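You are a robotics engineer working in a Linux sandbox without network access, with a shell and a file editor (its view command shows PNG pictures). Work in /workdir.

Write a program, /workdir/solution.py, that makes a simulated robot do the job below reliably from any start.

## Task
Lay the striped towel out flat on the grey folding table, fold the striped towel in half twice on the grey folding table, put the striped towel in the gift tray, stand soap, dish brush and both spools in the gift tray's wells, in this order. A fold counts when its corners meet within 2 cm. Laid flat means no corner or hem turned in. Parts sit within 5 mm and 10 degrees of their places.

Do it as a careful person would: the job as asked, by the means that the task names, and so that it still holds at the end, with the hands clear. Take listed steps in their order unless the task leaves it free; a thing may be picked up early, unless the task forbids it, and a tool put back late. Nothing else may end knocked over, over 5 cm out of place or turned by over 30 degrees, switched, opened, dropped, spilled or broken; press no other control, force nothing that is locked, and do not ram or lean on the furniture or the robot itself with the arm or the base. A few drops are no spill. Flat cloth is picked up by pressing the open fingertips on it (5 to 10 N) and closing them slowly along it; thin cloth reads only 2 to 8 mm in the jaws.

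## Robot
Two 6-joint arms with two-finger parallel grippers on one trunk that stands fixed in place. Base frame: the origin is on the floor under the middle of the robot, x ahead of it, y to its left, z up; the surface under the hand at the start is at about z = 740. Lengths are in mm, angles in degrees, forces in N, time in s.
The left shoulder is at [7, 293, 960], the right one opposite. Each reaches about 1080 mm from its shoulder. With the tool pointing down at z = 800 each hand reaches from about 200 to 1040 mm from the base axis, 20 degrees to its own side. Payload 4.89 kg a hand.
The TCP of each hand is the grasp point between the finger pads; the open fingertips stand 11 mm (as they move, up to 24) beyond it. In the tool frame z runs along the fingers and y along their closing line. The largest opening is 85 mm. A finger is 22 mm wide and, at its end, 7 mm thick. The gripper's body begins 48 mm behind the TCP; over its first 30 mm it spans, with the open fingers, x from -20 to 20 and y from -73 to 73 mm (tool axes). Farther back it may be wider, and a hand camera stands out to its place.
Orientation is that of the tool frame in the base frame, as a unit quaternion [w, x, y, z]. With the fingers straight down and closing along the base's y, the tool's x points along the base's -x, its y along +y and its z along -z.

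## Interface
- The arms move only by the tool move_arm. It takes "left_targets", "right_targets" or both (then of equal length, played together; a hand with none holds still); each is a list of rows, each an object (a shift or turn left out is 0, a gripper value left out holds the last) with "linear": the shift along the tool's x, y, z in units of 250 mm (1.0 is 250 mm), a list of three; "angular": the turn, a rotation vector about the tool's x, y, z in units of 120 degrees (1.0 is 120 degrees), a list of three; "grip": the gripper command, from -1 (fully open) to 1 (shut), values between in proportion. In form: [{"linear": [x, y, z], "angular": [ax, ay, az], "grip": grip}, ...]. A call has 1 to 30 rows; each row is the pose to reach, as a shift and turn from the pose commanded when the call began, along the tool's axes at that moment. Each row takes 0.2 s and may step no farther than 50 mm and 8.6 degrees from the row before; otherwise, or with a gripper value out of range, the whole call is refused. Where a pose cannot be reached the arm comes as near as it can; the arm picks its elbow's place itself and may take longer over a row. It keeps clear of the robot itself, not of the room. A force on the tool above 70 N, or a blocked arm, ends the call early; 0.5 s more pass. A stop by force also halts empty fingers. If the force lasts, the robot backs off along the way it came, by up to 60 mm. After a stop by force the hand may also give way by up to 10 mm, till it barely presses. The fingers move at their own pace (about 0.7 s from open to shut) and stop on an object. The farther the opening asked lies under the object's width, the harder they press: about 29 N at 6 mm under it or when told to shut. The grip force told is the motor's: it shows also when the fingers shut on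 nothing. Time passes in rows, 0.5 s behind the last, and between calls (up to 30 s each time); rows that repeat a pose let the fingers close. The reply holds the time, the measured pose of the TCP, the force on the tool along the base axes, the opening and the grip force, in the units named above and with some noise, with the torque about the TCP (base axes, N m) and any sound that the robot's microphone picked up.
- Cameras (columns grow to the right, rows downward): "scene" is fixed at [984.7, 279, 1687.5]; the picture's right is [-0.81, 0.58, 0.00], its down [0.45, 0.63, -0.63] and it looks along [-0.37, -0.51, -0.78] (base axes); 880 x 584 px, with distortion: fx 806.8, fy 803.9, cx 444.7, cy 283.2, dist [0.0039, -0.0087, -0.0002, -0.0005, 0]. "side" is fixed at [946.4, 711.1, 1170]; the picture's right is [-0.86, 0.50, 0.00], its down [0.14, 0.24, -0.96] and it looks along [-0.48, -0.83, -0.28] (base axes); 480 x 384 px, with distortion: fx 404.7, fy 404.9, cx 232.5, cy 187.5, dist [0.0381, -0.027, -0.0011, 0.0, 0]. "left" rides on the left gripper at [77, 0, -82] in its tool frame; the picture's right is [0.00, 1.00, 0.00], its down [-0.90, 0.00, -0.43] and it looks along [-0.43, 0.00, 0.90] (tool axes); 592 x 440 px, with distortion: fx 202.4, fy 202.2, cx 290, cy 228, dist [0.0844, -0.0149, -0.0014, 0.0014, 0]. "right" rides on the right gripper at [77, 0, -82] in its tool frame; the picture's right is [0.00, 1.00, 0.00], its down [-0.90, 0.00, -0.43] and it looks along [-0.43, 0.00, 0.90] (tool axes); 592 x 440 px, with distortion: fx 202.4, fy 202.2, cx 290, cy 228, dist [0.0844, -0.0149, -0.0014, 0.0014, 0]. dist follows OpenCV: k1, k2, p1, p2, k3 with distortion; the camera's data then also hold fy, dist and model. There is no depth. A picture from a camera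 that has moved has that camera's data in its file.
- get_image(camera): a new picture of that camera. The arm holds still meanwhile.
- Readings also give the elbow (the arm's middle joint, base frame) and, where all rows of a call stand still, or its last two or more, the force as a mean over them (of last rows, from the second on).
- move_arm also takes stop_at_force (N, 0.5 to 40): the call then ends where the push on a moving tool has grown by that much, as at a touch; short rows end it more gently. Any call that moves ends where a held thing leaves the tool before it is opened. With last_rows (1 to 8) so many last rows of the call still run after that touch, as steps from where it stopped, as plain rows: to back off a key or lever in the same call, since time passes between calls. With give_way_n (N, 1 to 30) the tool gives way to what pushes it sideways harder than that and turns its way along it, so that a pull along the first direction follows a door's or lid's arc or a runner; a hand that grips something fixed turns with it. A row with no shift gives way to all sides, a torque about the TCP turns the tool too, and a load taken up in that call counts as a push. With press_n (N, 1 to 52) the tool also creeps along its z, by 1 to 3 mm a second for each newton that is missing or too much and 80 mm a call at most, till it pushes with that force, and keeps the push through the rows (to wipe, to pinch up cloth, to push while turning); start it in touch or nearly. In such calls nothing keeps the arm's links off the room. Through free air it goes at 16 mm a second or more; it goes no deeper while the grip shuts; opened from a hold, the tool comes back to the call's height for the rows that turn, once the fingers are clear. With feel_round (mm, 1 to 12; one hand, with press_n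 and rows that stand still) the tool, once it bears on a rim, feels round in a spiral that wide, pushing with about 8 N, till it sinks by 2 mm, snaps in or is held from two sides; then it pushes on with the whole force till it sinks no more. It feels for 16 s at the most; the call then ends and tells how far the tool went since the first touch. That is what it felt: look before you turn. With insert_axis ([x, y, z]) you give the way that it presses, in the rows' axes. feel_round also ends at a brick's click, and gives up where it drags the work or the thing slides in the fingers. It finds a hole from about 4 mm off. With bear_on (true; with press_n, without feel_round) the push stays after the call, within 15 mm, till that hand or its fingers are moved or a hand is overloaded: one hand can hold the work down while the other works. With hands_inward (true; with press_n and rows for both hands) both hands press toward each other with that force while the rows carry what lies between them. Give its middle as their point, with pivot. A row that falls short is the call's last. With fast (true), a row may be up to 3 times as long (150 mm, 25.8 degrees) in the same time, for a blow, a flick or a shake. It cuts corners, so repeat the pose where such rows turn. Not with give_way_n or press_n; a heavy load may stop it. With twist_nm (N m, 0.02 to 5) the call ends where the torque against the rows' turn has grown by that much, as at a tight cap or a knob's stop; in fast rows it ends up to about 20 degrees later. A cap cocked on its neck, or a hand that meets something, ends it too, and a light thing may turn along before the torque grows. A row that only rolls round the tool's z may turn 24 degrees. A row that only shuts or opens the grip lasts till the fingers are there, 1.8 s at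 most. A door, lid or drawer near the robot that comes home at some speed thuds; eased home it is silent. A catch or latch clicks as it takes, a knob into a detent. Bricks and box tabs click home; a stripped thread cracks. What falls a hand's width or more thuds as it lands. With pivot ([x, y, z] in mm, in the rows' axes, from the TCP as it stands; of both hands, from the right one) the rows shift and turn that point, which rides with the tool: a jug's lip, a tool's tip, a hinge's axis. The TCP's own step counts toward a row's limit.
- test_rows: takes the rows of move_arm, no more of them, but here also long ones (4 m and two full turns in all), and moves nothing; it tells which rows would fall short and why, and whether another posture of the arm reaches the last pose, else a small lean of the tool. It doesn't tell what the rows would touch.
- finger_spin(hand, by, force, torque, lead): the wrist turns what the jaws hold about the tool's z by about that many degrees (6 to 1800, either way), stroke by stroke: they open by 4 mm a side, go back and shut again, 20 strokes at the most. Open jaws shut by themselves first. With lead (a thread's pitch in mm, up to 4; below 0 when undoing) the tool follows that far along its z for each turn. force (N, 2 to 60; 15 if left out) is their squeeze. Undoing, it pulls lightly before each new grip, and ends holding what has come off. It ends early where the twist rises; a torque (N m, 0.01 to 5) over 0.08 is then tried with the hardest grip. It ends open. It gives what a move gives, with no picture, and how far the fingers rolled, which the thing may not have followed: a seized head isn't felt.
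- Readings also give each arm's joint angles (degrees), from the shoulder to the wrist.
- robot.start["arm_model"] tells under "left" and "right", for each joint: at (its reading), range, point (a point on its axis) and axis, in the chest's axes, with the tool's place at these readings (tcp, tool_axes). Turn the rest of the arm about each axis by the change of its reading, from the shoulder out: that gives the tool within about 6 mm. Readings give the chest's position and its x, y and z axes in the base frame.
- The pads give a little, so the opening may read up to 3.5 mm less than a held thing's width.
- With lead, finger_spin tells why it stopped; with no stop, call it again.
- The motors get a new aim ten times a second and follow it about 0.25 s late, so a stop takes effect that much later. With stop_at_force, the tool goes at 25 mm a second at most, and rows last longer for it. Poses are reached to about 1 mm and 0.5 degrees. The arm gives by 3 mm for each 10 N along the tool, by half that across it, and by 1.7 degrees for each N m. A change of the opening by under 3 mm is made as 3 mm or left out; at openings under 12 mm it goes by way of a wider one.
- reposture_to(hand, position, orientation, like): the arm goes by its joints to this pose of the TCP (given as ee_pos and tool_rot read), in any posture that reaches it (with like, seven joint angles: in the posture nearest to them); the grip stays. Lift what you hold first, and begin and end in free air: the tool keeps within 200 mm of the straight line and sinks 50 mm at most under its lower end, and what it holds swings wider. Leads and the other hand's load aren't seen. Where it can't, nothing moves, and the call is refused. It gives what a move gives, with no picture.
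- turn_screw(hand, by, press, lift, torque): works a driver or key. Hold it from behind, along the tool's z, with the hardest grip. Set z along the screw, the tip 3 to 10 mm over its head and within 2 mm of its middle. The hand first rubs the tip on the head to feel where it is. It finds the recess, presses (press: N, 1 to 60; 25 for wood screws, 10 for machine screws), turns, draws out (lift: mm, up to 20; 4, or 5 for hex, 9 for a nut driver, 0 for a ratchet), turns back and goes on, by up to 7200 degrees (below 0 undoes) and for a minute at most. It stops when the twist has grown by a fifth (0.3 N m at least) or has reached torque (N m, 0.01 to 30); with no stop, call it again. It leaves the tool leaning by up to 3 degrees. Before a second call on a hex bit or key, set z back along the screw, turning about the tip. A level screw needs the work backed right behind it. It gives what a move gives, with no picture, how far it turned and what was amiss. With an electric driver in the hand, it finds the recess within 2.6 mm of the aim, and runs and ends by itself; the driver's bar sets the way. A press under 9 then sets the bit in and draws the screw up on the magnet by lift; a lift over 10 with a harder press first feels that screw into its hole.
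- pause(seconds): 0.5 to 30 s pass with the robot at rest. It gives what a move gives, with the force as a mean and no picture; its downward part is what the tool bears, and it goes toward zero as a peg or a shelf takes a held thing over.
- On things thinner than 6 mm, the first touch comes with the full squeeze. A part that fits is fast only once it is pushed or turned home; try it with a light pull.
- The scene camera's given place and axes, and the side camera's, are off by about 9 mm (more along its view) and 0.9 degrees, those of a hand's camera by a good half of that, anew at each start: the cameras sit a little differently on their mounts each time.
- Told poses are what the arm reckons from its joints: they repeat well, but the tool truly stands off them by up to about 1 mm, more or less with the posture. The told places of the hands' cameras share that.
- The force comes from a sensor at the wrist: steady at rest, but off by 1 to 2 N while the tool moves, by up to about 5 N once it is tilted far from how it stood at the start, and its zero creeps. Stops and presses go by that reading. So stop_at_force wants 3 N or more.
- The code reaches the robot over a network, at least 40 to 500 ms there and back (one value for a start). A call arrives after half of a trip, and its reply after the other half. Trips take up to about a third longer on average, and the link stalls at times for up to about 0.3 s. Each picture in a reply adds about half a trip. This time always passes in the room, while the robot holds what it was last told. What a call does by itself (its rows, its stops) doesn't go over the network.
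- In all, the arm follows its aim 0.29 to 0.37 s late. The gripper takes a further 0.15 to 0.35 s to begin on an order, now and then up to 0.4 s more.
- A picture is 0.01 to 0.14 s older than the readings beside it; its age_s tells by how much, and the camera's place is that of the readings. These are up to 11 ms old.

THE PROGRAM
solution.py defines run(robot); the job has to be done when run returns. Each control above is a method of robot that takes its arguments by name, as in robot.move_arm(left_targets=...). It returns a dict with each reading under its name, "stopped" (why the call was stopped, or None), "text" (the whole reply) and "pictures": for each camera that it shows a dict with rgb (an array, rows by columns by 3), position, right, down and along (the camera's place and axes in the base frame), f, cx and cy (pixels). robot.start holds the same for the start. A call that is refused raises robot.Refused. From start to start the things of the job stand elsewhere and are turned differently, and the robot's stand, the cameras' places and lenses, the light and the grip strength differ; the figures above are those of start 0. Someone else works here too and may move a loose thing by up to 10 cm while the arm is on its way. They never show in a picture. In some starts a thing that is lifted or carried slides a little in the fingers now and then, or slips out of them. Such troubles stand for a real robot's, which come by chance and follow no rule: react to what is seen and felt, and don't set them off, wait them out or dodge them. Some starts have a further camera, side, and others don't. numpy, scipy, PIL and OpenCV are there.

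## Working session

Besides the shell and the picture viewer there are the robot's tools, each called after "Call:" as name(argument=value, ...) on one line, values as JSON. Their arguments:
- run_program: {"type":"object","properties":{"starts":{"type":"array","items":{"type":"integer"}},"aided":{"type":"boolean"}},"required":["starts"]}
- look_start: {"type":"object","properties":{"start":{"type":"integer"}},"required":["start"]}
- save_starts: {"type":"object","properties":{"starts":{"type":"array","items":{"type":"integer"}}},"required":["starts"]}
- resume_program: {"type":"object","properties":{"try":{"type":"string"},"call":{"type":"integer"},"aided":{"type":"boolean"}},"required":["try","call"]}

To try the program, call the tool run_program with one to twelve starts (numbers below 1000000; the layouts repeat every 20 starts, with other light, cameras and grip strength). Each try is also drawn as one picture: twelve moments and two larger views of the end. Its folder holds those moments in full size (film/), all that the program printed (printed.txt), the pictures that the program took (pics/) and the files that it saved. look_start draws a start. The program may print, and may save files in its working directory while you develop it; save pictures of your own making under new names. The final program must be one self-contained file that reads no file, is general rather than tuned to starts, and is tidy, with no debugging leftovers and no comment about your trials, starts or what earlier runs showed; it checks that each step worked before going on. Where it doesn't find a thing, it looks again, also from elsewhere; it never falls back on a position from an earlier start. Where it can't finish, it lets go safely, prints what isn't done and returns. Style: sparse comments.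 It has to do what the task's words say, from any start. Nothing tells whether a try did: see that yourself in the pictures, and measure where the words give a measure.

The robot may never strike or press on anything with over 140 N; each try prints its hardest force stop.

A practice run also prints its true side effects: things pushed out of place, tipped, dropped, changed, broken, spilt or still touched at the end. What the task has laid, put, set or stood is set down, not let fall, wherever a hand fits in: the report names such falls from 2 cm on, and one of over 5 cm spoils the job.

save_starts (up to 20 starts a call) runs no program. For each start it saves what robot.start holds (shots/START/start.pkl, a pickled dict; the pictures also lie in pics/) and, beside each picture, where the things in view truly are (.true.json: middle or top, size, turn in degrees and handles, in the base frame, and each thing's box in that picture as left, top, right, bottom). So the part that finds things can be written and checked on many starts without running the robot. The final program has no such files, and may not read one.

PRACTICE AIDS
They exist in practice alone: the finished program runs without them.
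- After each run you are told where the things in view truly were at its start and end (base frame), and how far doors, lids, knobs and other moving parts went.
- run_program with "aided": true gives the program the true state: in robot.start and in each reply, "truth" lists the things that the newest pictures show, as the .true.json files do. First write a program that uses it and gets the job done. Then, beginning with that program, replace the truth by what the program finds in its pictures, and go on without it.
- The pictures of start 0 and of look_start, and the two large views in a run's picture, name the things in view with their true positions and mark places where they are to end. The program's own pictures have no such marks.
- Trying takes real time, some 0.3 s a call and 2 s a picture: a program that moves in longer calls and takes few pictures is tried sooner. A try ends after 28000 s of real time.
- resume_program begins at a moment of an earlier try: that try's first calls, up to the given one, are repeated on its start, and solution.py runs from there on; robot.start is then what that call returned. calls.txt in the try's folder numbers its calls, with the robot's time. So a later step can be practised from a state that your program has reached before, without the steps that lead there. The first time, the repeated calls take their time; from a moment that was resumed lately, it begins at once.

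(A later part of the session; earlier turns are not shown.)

Call:
resume_program(try="019_start9", call=127, aided=true)

```text
start 9: the program ran to its end; ended at 267 s after 13 calls; force stops 0; side effects: none; picture: runs/025_start9/film.png
truly, at the start (base frame, mm): striped towel middle [579.0, -21.0, 762.0], its own corners [[502.0, 84.0, 741.0], [603.0, 45.0, 741.0], [506.0, -117.0, 747.0], [662.0, 24.0, 741.0]], 23% lying open; grey folding table top [738.0, 103.0, 740.0], turned -90.0 degrees; gift tray top [558.0, -262.0, 745.0], turned -90.0 degrees; round soap middle [860.0, -472.0, 757.0], turned 157.0 degrees; dish brush middle [774.0, -472.0, 771.0], turned 66.0 degrees; yarn spool middle [621.0, -457.0, 765.0], turned -164.0 degrees; yarn spool middle [425.0, -507.0, 765.0], turned -87.0 degrees; gift tray middle [592.0, -262.0, 752.0], turned -90.0 degrees
truly, at the end (base frame, mm): striped towel middle [565.0, -262.0, 750.0], its own corners [[618.0, -159.0, 746.0], [616.0, -159.0, 751.0], [633.0, -170.0, 751.0], [618.0, -171.0, 757.0]], 26% lying open; grey folding table top [738.0, 103.0, 740.0], turned -90.0 degrees; gift tray top [558.0, -262.0, 745.0], turned -90.0 degrees; round soap middle [860.0, -472.0, 757.0], turned 157.0 degrees; dish brush middle [774.0, -472.0, 771.0], turned 66.0 degrees; yarn spool middle [621.0, -457.0, 765.0], turned -164.0 degrees; yarn spool middle [425.0, -507.0, 765.0], turned -87.0 degrees; gift tray middle [592.0, -262.0, 752.0], turned -90.0 degrees
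VARIANT 0
start [[-8,5,0],[-2,1,0],[11,-2,5],[0,-3,9]] max 21 top 757 w 85.1 84.9
pinched [[-8,4,0],[-2,0,0],[12,-2,4],[-2,-2,9]] max 21 top 768 w 4.4 6.4
hanging [[-14,4,0],[-4,5,13],[9,-4,1],[9,-6,17]] max 30 top 937 w 4.4 3.2
laid [[-4,6,0],[-6,6,5],[12,-5,4],[-3,-6,11]] max 21 top 780 w 4.4 3.2
TRAY [[-3,6,0],[-5,6,5],[12,-5,5],[-3,-6,11]] max 20 top 764 w 39.1 84.9
  in bay [ 8.  -0.8]
```

Call:
resume_program(try="019_start9", call=127, aided=true)

```text
start 9: the program ran to its end; ended at 267 s after 13 calls; force stops 0; side effects: none; picture: runs/026_start9/film.png
truly, at the start (base frame, mm): striped towel middle [579.0, -21.0, 762.0], its own corners [[502.0, 84.0, 741.0], [603.0, 45.0, 741.0], [506.0, -117.0, 747.0], [662.0, 24.0, 741.0]], 23% lying open; grey folding table top [738.0, 103.0, 740.0], turned -90.0 degrees; gift tray top [558.0, -262.0, 745.0], turned -90.0 degrees; round soap middle [860.0, -472.0, 757.0], turned 157.0 degrees; dish brush middle [774.0, -472.0, 771.0], turned 66.0 degrees; yarn spool middle [621.0, -457.0, 765.0], turned -164.0 degrees; yarn spool middle [425.0, -507.0, 765.0], turned -87.0 degrees; gift tray middle [592.0, -262.0, 752.0], turned -90.0 degrees
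truly, at the end (base frame, mm): striped towel middle [567.0, -260.0, 751.0], its own corners [[606.0, -145.0, 746.0], [613.0, -153.0, 753.0], [635.0, -180.0, 756.0], [620.0, -176.0, 759.0]], 26% lying open; grey folding table top [738.0, 103.0, 740.0], turned -90.0 degrees; gift tray top [558.0, -262.0, 745.0], turned -90.0 degrees; round soap middle [860.0, -472.0, 757.0], turned 157.0 degrees; dish brush middle [774.0, -472.0, 771.0], turned 66.0 degrees; yarn spool middle [621.0, -457.0, 765.0], turned -164.0 degrees; yarn spool middle [425.0, -507.0, 765.0], turned -87.0 degrees; gift tray middle [592.0, -262.0, 752.0], turned -90.0 degrees
VARIANT 1
start [[-8,5,0],[-2,1,0],[11,-2,5],[0,-3,9]] max 21 top 757 w 85.1 84.9
pinched [[-10,4,0],[-2,0,0],[12,-2,3],[0,-2,8]] max 23 top 775 w 7.1 4.4
hanging [[-6,21,23],[-1,9,16],[1,-17,0],[6,-14,16]] max 45 top 932 w 6.4 3.7
laid [[-14,18,0],[-6,10,7],[16,-16,11],[4,-12,13]] max 47 top 790 w 6.4 3.7
TRAY [[-12,18,0],[-6,10,7],[16,-16,10],[2,-12,13]] max 47 top 771 w 53.1 85.1
  in bay [10.   1.2]
```

Call:
resume_program(try="019_start9", call=127, aided=true)

```text
start 9: the program ran to its end; ended at 267 s after 13 calls; force stops 0; side effects: none; picture: runs/027_start9/film.png
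truly, at the start (base frame, mm): striped towel middle [579.0, -21.0, 762.0], its own corners [[502.0, 84.0, 741.0], [603.0, 45.0, 741.0], [506.0, -117.0, 747.0], [662.0, 24.0, 741.0]], 23% lying open; grey folding table top [738.0, 103.0, 740.0], turned -90.0 degrees; gift tray top [558.0, -262.0, 745.0], turned -90.0 degrees; round soap middle [860.0, -472.0, 757.0], turned 157.0 degrees; dish brush middle [774.0, -472.0, 771.0], turned 66.0 degrees; yarn spool middle [621.0, -457.0, 765.0], turned -164.0 degrees; yarn spool middle [425.0, -507.0, 765.0], turned -87.0 degrees; gift tray middle [592.0, -262.0, 752.0], turned -90.0 degrees
truly, at the end (base frame, mm): striped towel middle [565.0, -260.0, 752.0], its own corners [[631.0, -167.0, 746.0], [628.0, -170.0, 748.0], [639.0, -174.0, 752.0], [625.0, -172.0, 755.0]], 24% lying open; grey folding table top [738.0, 103.0, 740.0], turned -90.0 degrees; gift tray top [558.0, -262.0, 745.0], turned -90.0 degrees; round soap middle [860.0, -472.0, 757.0], turned 157.0 degrees; dish brush middle [774.0, -472.0, 771.0], turned 66.0 degrees; yarn spool middle [621.0, -457.0, 765.0], turned -164.0 degrees; yarn spool middle [425.0, -507.0, 765.0], turned -87.0 degrees; gift tray middle [592.0, -262.0, 752.0], turned -90.0 degrees
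VARIANT 2
start [[-8,5,0],[-2,1,0],[11,-2,5],[0,-3,9]] max 21 top 757 w 85.1 84.9
pinched [[-9,4,0],[-3,0,0],[11,-2,3],[0,-2,10]] max 21 top 781 w 6.4 6.4
hanging [[-8,0,0],[-4,0,11],[1,0,2],[10,1,19]] max 26 top 919 w 6.0 6.4
laid [[0,4,0],[-4,0,2],[8,-2,5],[-4,-2,9]] max 13 top 795 w 6.0 6.4
TRAY [[0,4,0],[-3,1,2],[8,-3,6],[-6,-1,9]] max 14 top 774 w 66.7 85.1
  in bay [8.  1.2]
```

Call:
resume_program(try="019_start9", call=127, aided=true)

```text
start 9: the program ran to its end; ended at 266 s after 13 calls; force stops 0; side effects: none; picture: runs/028_start9/film.png
truly, at the start (base frame, mm): striped towel middle [579.0, -21.0, 762.0], its own corners [[502.0, 84.0, 741.0], [603.0, 45.0, 741.0], [506.0, -117.0, 747.0], [662.0, 24.0, 741.0]], 23% lying open; grey folding table top [738.0, 103.0, 740.0], turned -90.0 degrees; gift tray top [558.0, -262.0, 745.0], turned -90.0 degrees; round soap middle [860.0, -472.0, 757.0], turned 157.0 degrees; dish brush middle [774.0, -472.0, 771.0], turned 66.0 degrees; yarn spool middle [621.0, -457.0, 765.0], turned -164.0 degrees; yarn spool middle [425.0, -507.0, 765.0], turned -87.0 degrees; gift tray middle [592.0, -262.0, 752.0], turned -90.0 degrees
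truly, at the end (base frame, mm): striped towel middle [589.0, -279.0, 758.0], its own corners [[636.0, -163.0, 746.0], [670.0, -256.0, 765.0], [690.0, -272.0, 763.0], [640.0, -176.0, 749.0]], 27% lying open; grey folding table top [738.0, 103.0, 740.0], turned -90.0 degrees; gift tray top [558.0, -262.0, 745.0], turned -90.0 degrees; round soap middle [860.0, -472.0, 757.0], turned 157.0 degrees; dish brush middle [774.0, -472.0, 771.0], turned 66.0 degrees; yarn spool middle [621.0, -457.0, 765.0], turned -164.0 degrees; yarn spool middle [425.0, -507.0, 765.0], turned -87.0 degrees; gift tray middle [592.0, -262.0, 752.0], turned -90.0 degrees
VARIANT 3
start [[-8,5,0],[-2,1,0],[11,-2,5],[0,-3,9]] max 21 top 757 w 85.1 84.9
under [[-8,4,0],[-2,0,1],[12,-2,5],[0,-2,8]] max 22 top 764 w 44.4 44.4
pinched [[-7,4,0],[-1,0,0],[11,-2,5],[-2,-2,8]] max 20 top 756 w 2.1 2.1
hanging [[0,54,61],[-22,-51,3],[2,-51,0],[19,48,63]] max 123 top 939 w 2.1 2.1
laid [[-24,54,0],[11,-39,19],[31,-55,17],[-19,41,3]] max 123 top 791 w 2.1 1.6
TRAY [[-23,54,0],[11,-39,19],[31,-55,17],[-19,41,3]] max 123 top 790 w 23.9 84.9
  in bay [ 32.  -17.8]
```

```bash
cd /workdir && ls && wc -l src/* dev/*.py && cat src/10_base.py src/20_rig.py
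```

```text
__pycache__
dev
pics
runs
shots
solution.py
src
start0
view
   57 src/10_base.py
  214 src/20_rig.py
   75 src/30_camera.py
   72 src/40_tray.py
  169 src/50_towel.py
  282 src/60_job.py
  126 dev/core0.py
   87 dev/debug.py
    6 dev/dry.py
   28 dev/e1.py
   15 dev/e2.py
   18 dev/e3.py
   26 dev/e4.py
   38 dev/e5.py
   40 dev/e6.py
   28 dev/fake.py
   14 dev/folds.py
   50 dev/kin.py
   20 dev/lays.py
   41 dev/lib.py
   16 dev/mont.py
    8 dev/notes.py
   30 dev/t1.py
   16 dev/t2.py
   16 dev/t3.py
   67 dev/t4.py
   18 dev/t5.py
   13 dev/t6.py
   10 dev/t7.py
    6 dev/t8.py
    8 dev/t9.py
   18 dev/vis0.py
 1632 total
"""Flatten and fold the striped towel, lay it in the gift tray and stand the four parts in the wells."""
from itertools import combinations, permutations, product

import cv2
import numpy as np
from scipy import ndimage
from scipy.optimize import least_squares
from scipy.spatial.transform import Rotation

HANDS = ("left", "right")
SIDE = {"left": 1, "right": -1}
X, Y, Z = np.eye(3)
TABLE = 740.0


class Trouble(Exception):
    pass


def vec(*values):
    return np.array(values, float)


def unit(v):
    return np.asarray(v, float) / (np.linalg.norm(v) + 1e-12)


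def length(v):
    return float(np.linalg.norm(v))


def at_height(p, z):
    return vec(p[0], p[1], z)


def heading(deg):
    return vec(np.cos(np.radians(deg)), np.sin(np.radians(deg)))


def bearing(v):
    return float(np.degrees(np.arctan2(v[1], v[0])))


def wrap(deg):
    return (deg + 180) % 360 - 180


def turn(axis, deg):
    x, y, z = unit(axis)
    K = np.array([[0, -z, y], [z, 0, -x], [-y, x, 0]])
    return np.eye(3) + np.sin(np.radians(deg)) * K + (1 - np.cos(np.radians(deg))) * K @ K


def down(yaw=0.0):
    return turn(Z, yaw) @ np.diag([-1.0, 1.0, -1.0])


def pose(p, yaw=0.0, lean=(0, 0), opening=np.nan):
    """TCP, yaw, the way and angle by which the wrist leans off the vertical, and the opening (nan keeps it)."""
    return vec(*p, yaw, lean[0], lean[1], opening)


def moved(base, by=(0, 0, 0), opening=np.nan):
    return vec(*(base[:3] + by), *base[3:6], opening)


def axes_of(p):
    return turn((-p[5], p[4], 0), np.hypot(p[4], p[5])) @ down(p[3])


def tip_reach(opening):
    """How far the fingertips stand beyond the TCP."""
    return np.sqrt(57 ** 2 - (opening / 2 - 5) ** 2) - 32.3


class Arm:
    JOINTS = [0, 1, 3, 4, 5, 6]

    def __init__(self, start, hand):
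        model, chest, axes = start["arm_model"][hand], np.array(start["chest position"]), np.array(start["chest axes"])
        self.zero = np.array(model["at"])[self.JOINTS]
        self.range = np.array(model["range"])[self.JOINTS]
        self.point = chest + np.array(model["point"])[self.JOINTS] @ axes
        self.axis = np.array([unit(a) for a in np.array(model["axis"])[self.JOINTS] @ axes])
        self.tcp = chest + np.array(model["tcp"]) @ axes
        self.tool = (np.array(model["tool_axes"]) @ axes).T

    def forward(self, q):
        R, t, points, axes = np.eye(3), np.zeros(3), [], []
        for p, a, angle in zip(self.point, self.axis, q - self.zero):
            points.append(R @ p + t)
            axes.append(R @ a)
            S = turn(a, angle)
            R, t = R @ S, R @ (p - S @ p) + t
        return R @ self.tcp + t, R @ self.tool, np.array(points), np.array(axes)

    def solve(self, target, q):
        R = axes_of(target)
        for _ in range(25):
            tcp, tool, points, axes = self.forward(q)
            error = np.r_[target[:3] - tcp, 200 * Rotation.from_matrix(R @ tool.T).as_rotvec()]
            if length(error) < 1:
                inside = np.all((q > self.range[:, 0] + 3) & (q < self.range[:, 1] - 3))
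                return q if inside and q[2] > 17 and abs(np.sin(np.radians(q[4]))) > 0.25 else None
            J = np.r_[np.cross(axes, tcp - points).T, 200 * axes.T]
            step = np.degrees(np.linalg.solve(J.T @ J + 20 * np.eye(6), J.T @ error))
            q = q + step * min(1, 23 / np.abs(step).max())

    def spheres(self, q, opening):
        """Spheres (x, y, z, radius) round the arm and hand; the last eight are the fingertips."""
        tcp, tool, (_, shoulder, elbow, wrist1, wrist2, _), _ = self.forward(q)
        out, head, tip = unit(wrist1 - wrist2), tcp - 242 * tool[:, 2], tip_reach(opening)
        links = [(shoulder, elbow - 131 * out, 62), (elbow - 131 * out, elbow + 15 * out, 62), (elbow, wrist1, 48),
                 (wrist1 + 15 * out, wrist2, 46), (wrist2 - 20 * unit(head - wrist2), head, 46)]
        hand = [((0, 0, -265), (0, 0, -100), 44), ((40, 0, -105), (80, 0, -90), 27), ((-45, 0, -105), (-45, 0, -65), 27)]
        hand += [((0, s * 35, -70), (0, s * (opening / 2 + 14), -35), 19) for s in (-1, 1)]
        hand += [((0, s * (opening / 2 + 4), tip - 32), (0, s * (opening / 2 + 1), tip - 10), 11) for s in (-1, 1)]
        links += [(tcp + tool @ a, tcp + tool @ b, r) for a, b, r in hand]
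        return np.vstack([np.c_[np.linspace(a, b, n), np.full(n, r)] for a, b, r in links
                          for n in [2 + int(length(b - a) / r / 0.7)]])


def gap(a, b):
    return (np.linalg.norm(a[:, None, :3] - b[None, :, :3], axis=2) - a[:, None, 3] - b[None, :, 3]).min()


def interpolate(start, legs, pace, angle):
    """Rows of poses along straight legs; each leg maps hands to poses."""
    rows, now = [], dict(start)
    for leg in legs:
        goal = {h: np.where(np.isnan(leg[h]), now[h], leg[h]) if h in leg else now[h] for h in HANDS}
        steps = max(max(length(d[:3]) / pace, length(d[3:6]) / angle) for d in (goal[h] - now[h] for h in HANDS))
        n = max(1, int(np.ceil(steps - 1e-3)))
        rows += [{h: np.r_[now[h][:6] + i / n * (goal[h] - now[h])[:6], goal[h][6]] for h in HANDS} for i in range(1, n + 1)]
        now = goal
    return rows


class Rig:
    """Moves the hands by absolute poses, plans clear ways and takes pictures."""

    HOME = {"left": pose((400, 420, 1020)), "right": pose((400, -330, 1020))}

    def __init__(self, robot):
        self.robot, self.state = robot, robot.start
        self.arms = {h: Arm(robot.start, h) for h in HANDS}
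        self.mounts = {h: np.zeros(6) for h in HANDS}
        self.aim, self.sunk = {}, {h: 0.0 for h in HANDS}
        for h in HANDS:
            self.aim[h] = pose((0, 0, 0), opening=self.width(h) if self.width(h) > 12 else 0)
            self.sync(h)
        self.wall = min((s[:, 1] - s[:, 3]).min() for s in [self.arms["right"].spheres(self.joints("right"), 85)]) - 20

    def at(self, hand):
        return np.array(self.state[hand + "_ee_pos"], float)

    def axes(self, hand):
        return Rotation.from_quat(np.roll(self.state[hand + "_tool_rot"], -1)).as_matrix()

    def width(self, hand):
        return self.state[hand + "_gripper_width"]

    def force(self, hand):
        return np.array(self.state[hand + "_force"], float)

    def joints(self, hand):
        return np.array(self.state[hand + "_joint angles"], float)[Arm.JOINTS]

    def commanded(self, hand):
        return self.at(hand) + self.sunk[hand] * self.axes(hand)[:, 2]

    def sync(self, hand):
        R, old = self.axes(hand), self.aim[hand]
        lean = -unit(R[:2, 2]) * np.degrees(np.arccos(np.clip(-R[2, 2], -1, 1)))
        yaw = bearing((turn((lean[1], -lean[0], 0), length(lean)) @ R)[:, 1]) - 90
        self.aim[hand] = pose(self.commanded(hand), old[3] + wrap(yaw - old[3]), lean, old[6])

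    def move(self, *legs, pace=45.0, hold=0, **options):
        """Runs the legs; returns why the robot stopped early, if it did."""
        hands = [h for h in HANDS if any(h in leg for leg in legs)]
        rows = interpolate(self.aim, legs, pace, 7.5)
        rows += rows[-1:] * hold
        for chunk in np.array_split(rows, -(-len(rows) // 30)):
            targets = {}
            for h in hands:
                p, R = self.commanded(h), self.axes(h)
                targets[h + "_targets"] = [
                    {"linear": (R.T @ (row[h][:3] - p) / 250).tolist(),
                     "angular": (np.degrees(Rotation.from_matrix(R.T @ axes_of(row[h])).as_rotvec()) / 120).tolist(),
                     "grip": float(np.clip(1 - row[h][6] / 42.5, -1, 1))} for row in chunk]
            self.state = self.robot.move_arm(**targets, **options)
            stopped = self.state["stopped"]
            for h in hands:
                self.aim[h], self.sunk[h] = chunk[-1][h], 0.3 * options.get("press_n", 0)
                off = length(self.at(h) - self.aim[h][:3]) > 8 or np.trace(self.axes(h).T @ axes_of(self.aim[h])) < 2.995
                if off or stopped or "press_n" in options:
                    self.sync(h)
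                if off and not stopped and "press_n" not in options:
                    stopped = "fell short"
            if stopped:
                return stopped

    def must(self, *legs, **options):
        stopped = self.move(*legs, **options)
        if stopped:
            raise Trouble(f"a move ended early ({stopped})")

    def grip(self, **openings):
        self.move({h: moved(self.aim[h], opening=w) for h, w in openings.items()})

    def clearance(self, *legs, things=None, enough=-np.inf, skip=0):
        """The least room along the legs, leaving out the first `skip` of them; -inf if out of reach."""
        q, now, least = {h: self.joints(h) for h in HANDS}, self.aim, np.inf
        bodies = {h: self.arms[h].spheres(q[h], now[h][6]) for h in HANDS}
        for k, leg in enumerate(legs):
            rows = interpolate(now, [leg], *((250, 50) if k < skip else (50, 16)))
            for row in rows:
                for h in leg:
                    q[h] = self.arms[h].solve(row[h], q[h])
                    if q[h] is None:
                        return -np.inf
                    if k >= skip or row is rows[-1]:
                        bodies[h] = self.arms[h].spheres(q[h], row[h][6])
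                if k >= skip or (row is rows[-1] and k == skip - 1):
                    both = np.vstack([bodies[h] for h in leg])
                    least = min(least, gap(*bodies.values()), (both[:, 1] - both[:, 3]).min() - self.wall,
                                *((bodies[h][:-8, 2] - bodies[h][:-8, 3]).min() - TABLE + 8 for h in leg),
                                np.inf if things is None else gap(both, things) + 8)
                    if least < enough:
                        return least
            now = rows[-1]
        return least

    def travel(self, floor=TABLE + 130, **goals):
        """Takes hands to poses by a way that is clear, over the height `floor`; the other hand makes room if need be."""
        def raised(p):
            return moved(p, Z * max(0, floor - p[2]))

        ends = {h: raised(p) for h, p in goals.items()}
        rise = {h: raised(self.aim[h]) for h in HANDS if self.aim[h][2] < floor - 5}
        for h in ends:
            ends[h][6] = goals[h][6]
        singles = [{h: p} for h, p in ends.items()]
        away = {h: self.HOME[h] for h in HANDS if h not in goals}
        routes = [[ends], singles, singles[::-1], [{**away, **ends}], [away, ends], [self.HOME, ends],
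                  *([{h: self.HOME[h]}, self.HOME, *order] for h in HANDS for order in (singles, singles[::-1]))]
        sink = {h: p for h, p in goals.items() if p[2] < floor}
        for need in (25, 8, 0):
            for route in routes:
                legs = [leg for leg in (*route, sink) if leg]
                if self.clearance(*([rise] if rise else []), *legs, enough=need, skip=bool(rise)) >= need:
                    return self.must(*([rise] if rise else []), *legs)
        raise Trouble("no clear way for the hands")

    def view_pose(self, hand, target, distance, yaw=0.0, lean=(0, 0)):
        """A pose from which the target shows in the part of the picture that the fingers leave free."""
        R = axes_of(pose(target, yaw, lean))
        return pose(target - R @ (distance * unit((-0.15, 0, 1)) + vec(77, 0, -82)), yaw, lean, 85)

    def look(self, hand):
        return View(self.robot.get_image(camera=hand)["pictures"][hand], hand, self.mounts, self.width(hand))

    def look_at(self, target, options):
        """A view of the target by the first of the options (hand, distance, yaw, lean) that has room."""
        for hand, *how in options:
            goal, other = self.view_pose(hand, target, *how), HANDS[hand == "left"]
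            if self.clearance({hand: goal, other: self.HOME[other]}, skip=1) > 15:
                self.travel(**{hand: goal})
                return self.look(hand)
```

```bash
cd /workdir && cat src/60_job.py
```

```text
class Job:
    def __init__(self, robot):
        self.rig = Rig(robot)

    def survey_room(self):
        """Finds the tray, calibrates both hand cameras on it, and finds the wall and the table's near edge."""
        rig = self.rig
        views = [View(rig.state["pictures"][h], h, rig.mounts) for h in HANDS if h in rig.state.get("pictures", {})]
        sights = [Tray.sight(v) for v in views]
        for hand, x, y in (("right", 520, -300), ("left", 560, 0), ("right", 700, -300), ("left", 560, 300)):
            if max((s[1] for s in sights), default=0) > 0.65:
                break
            rig.travel(**{hand: pose((x, y, 1060), opening=85)})
            views.append(rig.look(hand))
            sights.append(Tray.sight(views[-1]))
        self.tray, fit = max(sights, key=lambda s: s[1])
        if fit < 0.5:
            raise Trouble("the gift tray was not found")
        for attempt in range(3):
            middle = self.tray.world(vec(35, 0, Tray.PLATE))
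            plans = [("right", 300, 0, (0, 0)), ("right", 230, 0, (-20, 10)), ("right", 250, 80, (0, 20)), ("right", 230, 140, (-15, 5)),
                     ("left", 300, 0, (0, 25)), ("left", 270, 80, (-10, 35)), ("left", 250, -70, (-15, 20))]
            for hand, distance, yaw, lean in plans:
                views.append(rig.look_at(middle, [(hand, distance + k, yaw, np.add(lean, (-k / 5, k / 3))) for k in (0, 25, 50)]))
            rig.travel(left=pose(at_height(middle[:2] + (60, 370), 1020), opening=85), right=pose(at_height(middle[:2] - (60, 0), 1060), opening=85))
            views = [v for v in views if v] + [rig.look(h) for h in HANDS]
            tray, fit = self.tray.refine(views, rig.mounts)
            if fit > 0.7:
                self.tray = tray
                break
            self.tray, views = Tray.sight(views[-1])[0], []
            rig.mounts.update({h: np.zeros(6) for h in HANDS})
        else:
            raise Trouble("the cameras could not be checked against the tray")
        x, y = self.tray.place[:2]
        rig.wall = y - 128 - self.step_in(views, (x + 50, y - 140), -Y, 450, 150, 1)
        self.edge = x - 127 - self.step_in(views, (x - 135, y + 150), -X, 250, 250, -1)
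        self.middle = vec(np.clip(560, self.edge + 200, self.edge + 330), y + 126 + LONG / 2 + 65)

    @staticmethod
    def step_in(views, origin, way, far, wide, sign):
        """How far from the origin, along the way, a straight line crosses at which the table turns brighter (sign 1) or darker."""
        points = at_height(origin, TABLE) + np.arange(0, far, 2)[:, None, None] * way + np.arange(-wide, wide, 4)[:, None] * np.cross(way, Z)
        rises = []
        for view in views:
            values, seen = view.sample(view.log.mean(2), points)
            rises.append(np.where(seen[6:] & seen[:-6], sign * (values[6:] - values[:-6]), np.nan))
        rises = np.ma.masked_invalid(np.hstack(rises))
        return 2 * np.argmax(np.ma.median(rises, axis=1).filled(0) * (rises.count(1) > 40)) + 6

    def off_table(self, points):
        return (points[..., 0] < self.edge - 10) | (points[..., 1] < self.tray.place[1] - 110)

    def see_towel(self, near=None, hands=HANDS):
        """Looks with the given hands, and again from elsewhere until all of the towel shows."""
        rig, views = self.rig, []
        centre, cloth = self.middle if near is None else near, None
        for shift in ((0, 0), (0, 0), (-130, 0), (130, 0), (0, 200), (0, -200)):
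            for k in (1, 0.9, 0.8, 0.6, 0.4):
                x, y = k * (centre + shift) + (1 - k) * vec(500, 0)
                goals = {h: pose((x + 35, y + SIDE[h] * 120 * (len(hands) - 1), 1010), opening=85) for h in hands}
                if rig.clearance(goals, skip=1) > 10:
                    rig.travel(**goals)
                    views += [rig.look(h) for h in hands]
                    break
            cloth = Cloth(views, self.middle, vec(380, 460), self.off_table)
            if cloth.whole or (len(hands) == 1 and cloth.area > 4000):
                break
            if cloth.area > 1000:
                centre = (cloth.points.min(0) + cloth.points.max(0)) / 2
        if cloth.area < 4000:
            raise Trouble("the striped towel was not found")
        cloth.views = views
        return cloth

    def pinch(self, grasps, force=8, thick=False):
        """Presses the open fingertips on the cloth and closes them; grasps map hands to (pose, slide while closing)."""
        rig = self.rig
        rig.must({h: pose(at_height(p, TABLE + tip_reach(p[6]) + (16 if thick else 7)), p[3], opening=p[6]) for h, (p, _) in grasps.items()}, pace=30)
        rig.move({h: moved(rig.aim[h]) for h in grasps}, hold=7 if thick else 3, press_n=force)
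        rig.move(*({h: moved(rig.aim[h], t * at_height(slide, 0), p[6] * (1 - t)) for h, (p, slide) in grasps.items()}
                   for t in (0.25, 0.5, 0.75, 1, 1)), press_n=force)
        return all(rig.width(h) > 0.8 for h in grasps)

    def let_go(self, hands=HANDS):
        rig = self.rig
        rig.grip(**{h: max(50, rig.aim[h][6]) for h in hands})
        rig.move({h: moved(rig.aim[h], Z * max(0, TABLE + 130 - rig.aim[h][2])) for h in hands})

    def grasp_poses(self, xy, yaws, opening):
        if self.tray.distance(xy) < opening / 2 + 22 or xy[0] < self.edge + 25:
            return []
        return [pose(at_height(xy, TABLE + 40), yaw, opening=opening) for yaw in sorted(yaws, key=abs) if abs(yaw) < 215]

    def hang_out(self, cloth, corners, skip):
        """Hangs the towel from a corner or tip and draws it out, so that the corner across from it trails."""
        rig = self.rig
        places = [(c.at(32, 16), c.along) for c in corners if c.score > 0.86] + [cloth.spot(t, 44) for t in cloth.tips()]
        x, start = np.clip(520, self.edge + 135, None), max(self.tray.place[1] + 165, -90)
        top = pose((x, start, 1250))
        options = []
        for xy, way in places:
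            for grasp in self.grasp_poses(xy, bearing(way) + vec(-270, -90, 90, 270), 44) if xy is not None else ():
                if rig.clearance({"left": grasp, "right": rig.HOME["right"]}, {"left": top}, skip=1, enough=5) > 5:
                    options.append(grasp)
                    break
        if not options:
            raise Trouble("no part of the towel can be reached")
        grasp = options[skip % len(options)]
        rig.travel(left=moved(grasp, 60 * Z, 44), right=rig.HOME["right"])
        if not self.pinch({"left": (grasp, (0, 0))}, 9, thick=True):
            return False
        rise = moved(rig.aim["left"], 140 * Z)
        if rig.move({"left": rise}, {"left": top}, pace=40, hold=4):
            return False
        path = [{"left": pose((x, start + ahead, z))} for ahead, z in ((15, 1215), (150, 1150), (530, TABLE + 105))]
        return not rig.move(*path, pace=36) and rig.width("left") > 0.8

    def take_trailing_tip(self):
        rig = self.rig
        held = rig.at("left")[:2]
        cloth, beyond = self.see_towel(held - (0, 350), ["right"]), held + (0, 150)
        tip = cloth.points[np.linalg.norm(cloth.points - beyond, axis=1).argmax()]
        corners = [c for c in cloth.corners() if c.score > 0.84 and length(c.xy - beyond) > length(tip - beyond) - 40]
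        self.note("trailing", cloth, corners)
        xy, way = cloth.spot(corners[0].xy if corners else tip, 44, unit(held - tip))
        for grasp in self.grasp_poses(xy, [wrap(bearing(way) - 90)], 44) if xy is not None else ():
            if rig.clearance({"right": moved(grasp, 90 * Z, 44)}, {"right": grasp}, enough=5) > 5:
                rig.must({"right": moved(grasp, 90 * Z, 44)})
                return self.pinch({"right": (grasp, 22 * way)}, thick=True)

    def take_pair(self, cloth, ends):
        """Pinches a hem at both ends; gives the side, along x, on which the towel will hang from the hands."""
        rig, options = self.rig, []
        places = [(c.at(37, 10), c.along) if c.score else cloth.spot(c.at(25, 8), 40, c.along) for c in ends]
        if any(xy is None for xy, _ in places):
            return 0
        for order in ((0, 1), (1, 0)):
            choices = []
            for h, i in zip(HANDS, order):
                xy, way = places[i]
                yaw = wrap(bearing(way) + 90 * SIDE[h])
                choices.append(self.grasp_poses(xy, [yaw, yaw - 360 * np.sign(yaw)], 40))
            for pair in product(*choices):
                grasps = dict(zip(HANDS, pair))
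                span = length(pair[0][:2] - pair[1][:2]) - 45
                room = rig.clearance(grasps, {h: moved(p, 100 * Z) for h, p in grasps.items()}, self.holding(span, self.middle, 1040), skip=1, enough=5)
                if room > 5:
                    options.append((abs(pair[0][3]) + abs(pair[1][3]) - 3 * min(room, 30), order, grasps))
        if not options:
            return 0
        _, order, grasps = min(options, key=lambda o: o[0])
        rig.travel(**{h: moved(p, 60 * Z, 40) for h, p in grasps.items()})
        if not self.pinch({h: (grasps[h], 20 * places[i][1]) for h, i in zip(HANDS, order)}, thick=not ends[1].score):
            return 0
        yaw = grasps[HANDS[order.index(0)]][3]
        return np.sign(ends[0].inward @ heading(yaw))

    @staticmethod
    def holding(span, xy, z, lean=0):
        return {h: pose((xy[0], xy[1] + SIDE[h] * span / 2, z), 0, (lean, 0)) for h in HANDS}

    def stretch_and_lay(self, side, across=False):
        """Draws the towel taut between the hands and drags it down so that it trails to the given side; gives the span."""
        rig = self.rig
        span = length(rig.at("left")[:2] - rig.at("right")[:2]) - 5
        x, y = self.middle + (0, 30 * across)
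        if rig.move({h: moved(rig.aim[h], Z * max(0, TABLE + 125 - rig.aim[h][2])) for h in HANDS}, self.holding(span, (x, y), 1045), pace=36):
            return 0
        if "force" not in str(rig.move(self.holding(480, (x, y), 1045), pace=5, stop_at_force=3.5)) or min(map(rig.width, HANDS)) < 0.8:
            return 0
        span = rig.at("left")[1] - rig.at("right")[1] - 4
        self.note("span %.0f" % span)
        end = x - side * (WIDE / 2 - 20)
        for run, lean in ((390, 0), (390, -12), (390, -24), (340, -24), (280, -24)):
            path = [self.holding(span, (max(end + side * run * k, 270), y), z, lean * k)
                    for k, z in ((1, 1015), (0.62, 955), (0.08, TABLE + 72), (0, TABLE + 62))]
            if rig.clearance(*path, enough=0) > 0:
                break
        # The last bit goes back and inward, which sweeps the hanging corners out from under the hem.
        if rig.move(path[0], pace=30, hold=2) or rig.move(*path[1:], pace=30) or \
                rig.move(self.holding(span - 50, (end + side * 22, y), TABLE + 29), pace=12):
            return 0
        rig.move({h: moved(rig.aim[h]) for h in HANDS}, hold=4, press_n=6)
        spread = ((0, 8, 12), (0, 16, 24), (0, 24, 36), (0, 30, 46), (10, 37, 46), (20, 44, 46), (30, 50, 46), (36, 53, 46))
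        rig.move(*({h: moved(rig.aim[h], vec(-side * back, SIDE[h] * out, tip_reach(w) - tip_reach(0)), w) for h in HANDS}
                   for back, out, w in spread), press_n=6)
        return span

    def flatten(self):
        rig, hung, stalls, best, last = self.rig, 0, 0, 0, None
        for attempt in range(12):
            cloth = self.see_towel()
            corners = cloth.corners()
            self.note("flatten %d %.2f" % (attempt, cloth.area / LONG / WIDE), cloth, corners)
            ring = cloth.sheet(corners)
            if ring is not None and abs(wrap(2 * bearing(ring[1] - ring[0]) - 180)) < 20:
                sides = np.linalg.norm(ring - np.roll(ring, -1, 0), axis=1)
                self.note("sheet %s" % sides.round(1))
                self.inspect(ring)
                if np.all(sides > vec(LONG, WIDE, LONG, WIDE) - 8):
                    return ring
            stalls, best = (0, cloth.area) if cloth.area > min(1.04 * best, 0.96 * LONG * WIDE) else (stalls + 1, best)
            good = [c for c in corners if c.score > 0.85]
            pairs = [(a.score + b.score + length(a.xy - b.xy) / LONG, (a, b))
                     for a, b in combinations(good, 2) if a.hem == b.hem and 190 < length(a.xy - b.xy) < LONG + 20]
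            for corner in good:
                end, run = cloth.hem_end(corner)
                if run > 290:
                    pairs.append((corner.score + 0.7 + run / LONG, (corner, end)))
            side = 0
            for _, ends in sorted(pairs, key=lambda p: 0.1 * (p[1][0].hem == last) - p[0]) if stalls < 2 else ():
                side = self.take_pair(cloth, ends)
                if side or rig.aim["left"][6] == 0:
                    self.note("pair %s %s side %d" % (ends[0].xy, ends[1].xy, side))
                    last = ends[0].hem
                    break
            if side:
                self.stretch_and_lay(side)
            elif rig.aim["left"][6] > 0:
                if self.hang_out(cloth, corners, hung // 2) and self.take_trailing_tip():
                    self.stretch_and_lay(1, across=True)
                hung, stalls, best, last = hung + 1, 0, 0, None
            self.put_down()
        raise Trouble("the towel could not be laid flat")

    def inspect(self, ring):
        rig = self.rig
        for hem in (ring[:2], ring[2:]):
            ends = dict(zip(HANDS, sorted(hem, key=lambda p: -p[1])))
            rig.travel(TABLE + 60, **{h: rig.view_pose(h, at_height(p + 0.06 * (ring.mean(0) - p), TABLE), 165) for h, p in ends.items()})
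            [rig.look(h) for h in HANDS]

    @staticmethod
    def lay_path(hold, end, toward, hang, drag, lean, floor=TABLE):
        """Poses that lift a towel which hangs by `hang`, drag it down along `toward` and end at `end`."""
        middle, across = np.mean([p[:2] for p in hold.values()], axis=0), vec(-toward[1], toward[0])
        spin = wrap(4 * (bearing(toward) - next(iter(hold.values()))[3])) / 4
        path = [{h: pose(at_height(p, floor + hang + 60), p[3]) for h, p in hold.items()}]
        for back, height, tilt in ((hang + drag + 35, hang + 55, 0), (hang + drag - 55, hang + 10, 0.2), (30, 52, 0.9), (0, 35, 1)):
            path.append({h: pose(at_height(end - back * toward + (turn(Z, spin)[:2, :2] @ (p[:2] - middle) @ across) * across, floor + height),
                                 p[3] + spin, tilt * lean * toward) for h, p in hold.items()})
        return path

    def fold(self, places, line, toward, centre, half, opening, force):
        """Pinches the middle line, lifts the towel so that its halves hang together, and lays it over."""
        rig, options, hang = self.rig, [], half - opening / 2 + 5
        for hands, shift, *turns in product(permutations(HANDS, len(places)), (0, 40), *[(0, -180, 180)] * len(places)):
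            hold = {h: pose(at_height(p, TABLE + 40), wrap(2 * bearing(line)) / 2 + t, opening=opening) for h, p, t in zip(hands, places, turns)}
            path = self.lay_path(hold, centre + (half / 2 - 7 - shift) * toward, toward, hang, 55, 40)
            path.append({h: moved(p, -45 * axes_of(p)[:, 2]) for h, p in path[-1].items()})
            room = rig.clearance({**rig.HOME, **hold}, *path, skip=1, enough=3)
            options.append((min(room, 30) - (shift + sum(abs(p[3]) for p in hold.values())) / 20 if room > 3 else -np.inf, hold, path))
        room, hold, path = max(options, key=lambda o: o[0])
        if room == -np.inf:
            return False
        rig.travel(**{**rig.HOME, **{h: moved(p, 50 * Z, opening) for h, p in hold.items()}})
        if not self.pinch({h: (p, (0, 0)) for h, p in hold.items()}, force, thick=len(places) == 1):
            return False
        self.note("pinched")
        if rig.move(*path[:2], pace=25, hold=3) or min(map(rig.width, hold)) < 0.8:
            return False
        self.note("hanging")
        if rig.move(*path[2:-1], pace=22):
            return False
        self.note("laid")
        rig.grip(**{h: 24 for h in hold})
        rig.move(path[-1], pace=15)
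        return True

    def put_down(self):
        """Lowers whatever cloth the hands still hold, opens them and lifts them clear."""
        rig = self.rig
        holding = [h for h in HANDS if rig.aim[h][6] == 0 and rig.width(h) > 0.8 and rig.aim[h][2] > TABLE + 60]
        if holding:
            rig.move({h: moved(rig.aim[h], (TABLE + 60 - rig.aim[h][2]) * Z) for h in holding}, pace=35)
        self.let_go()

    def note(self, *a):
        pass
```

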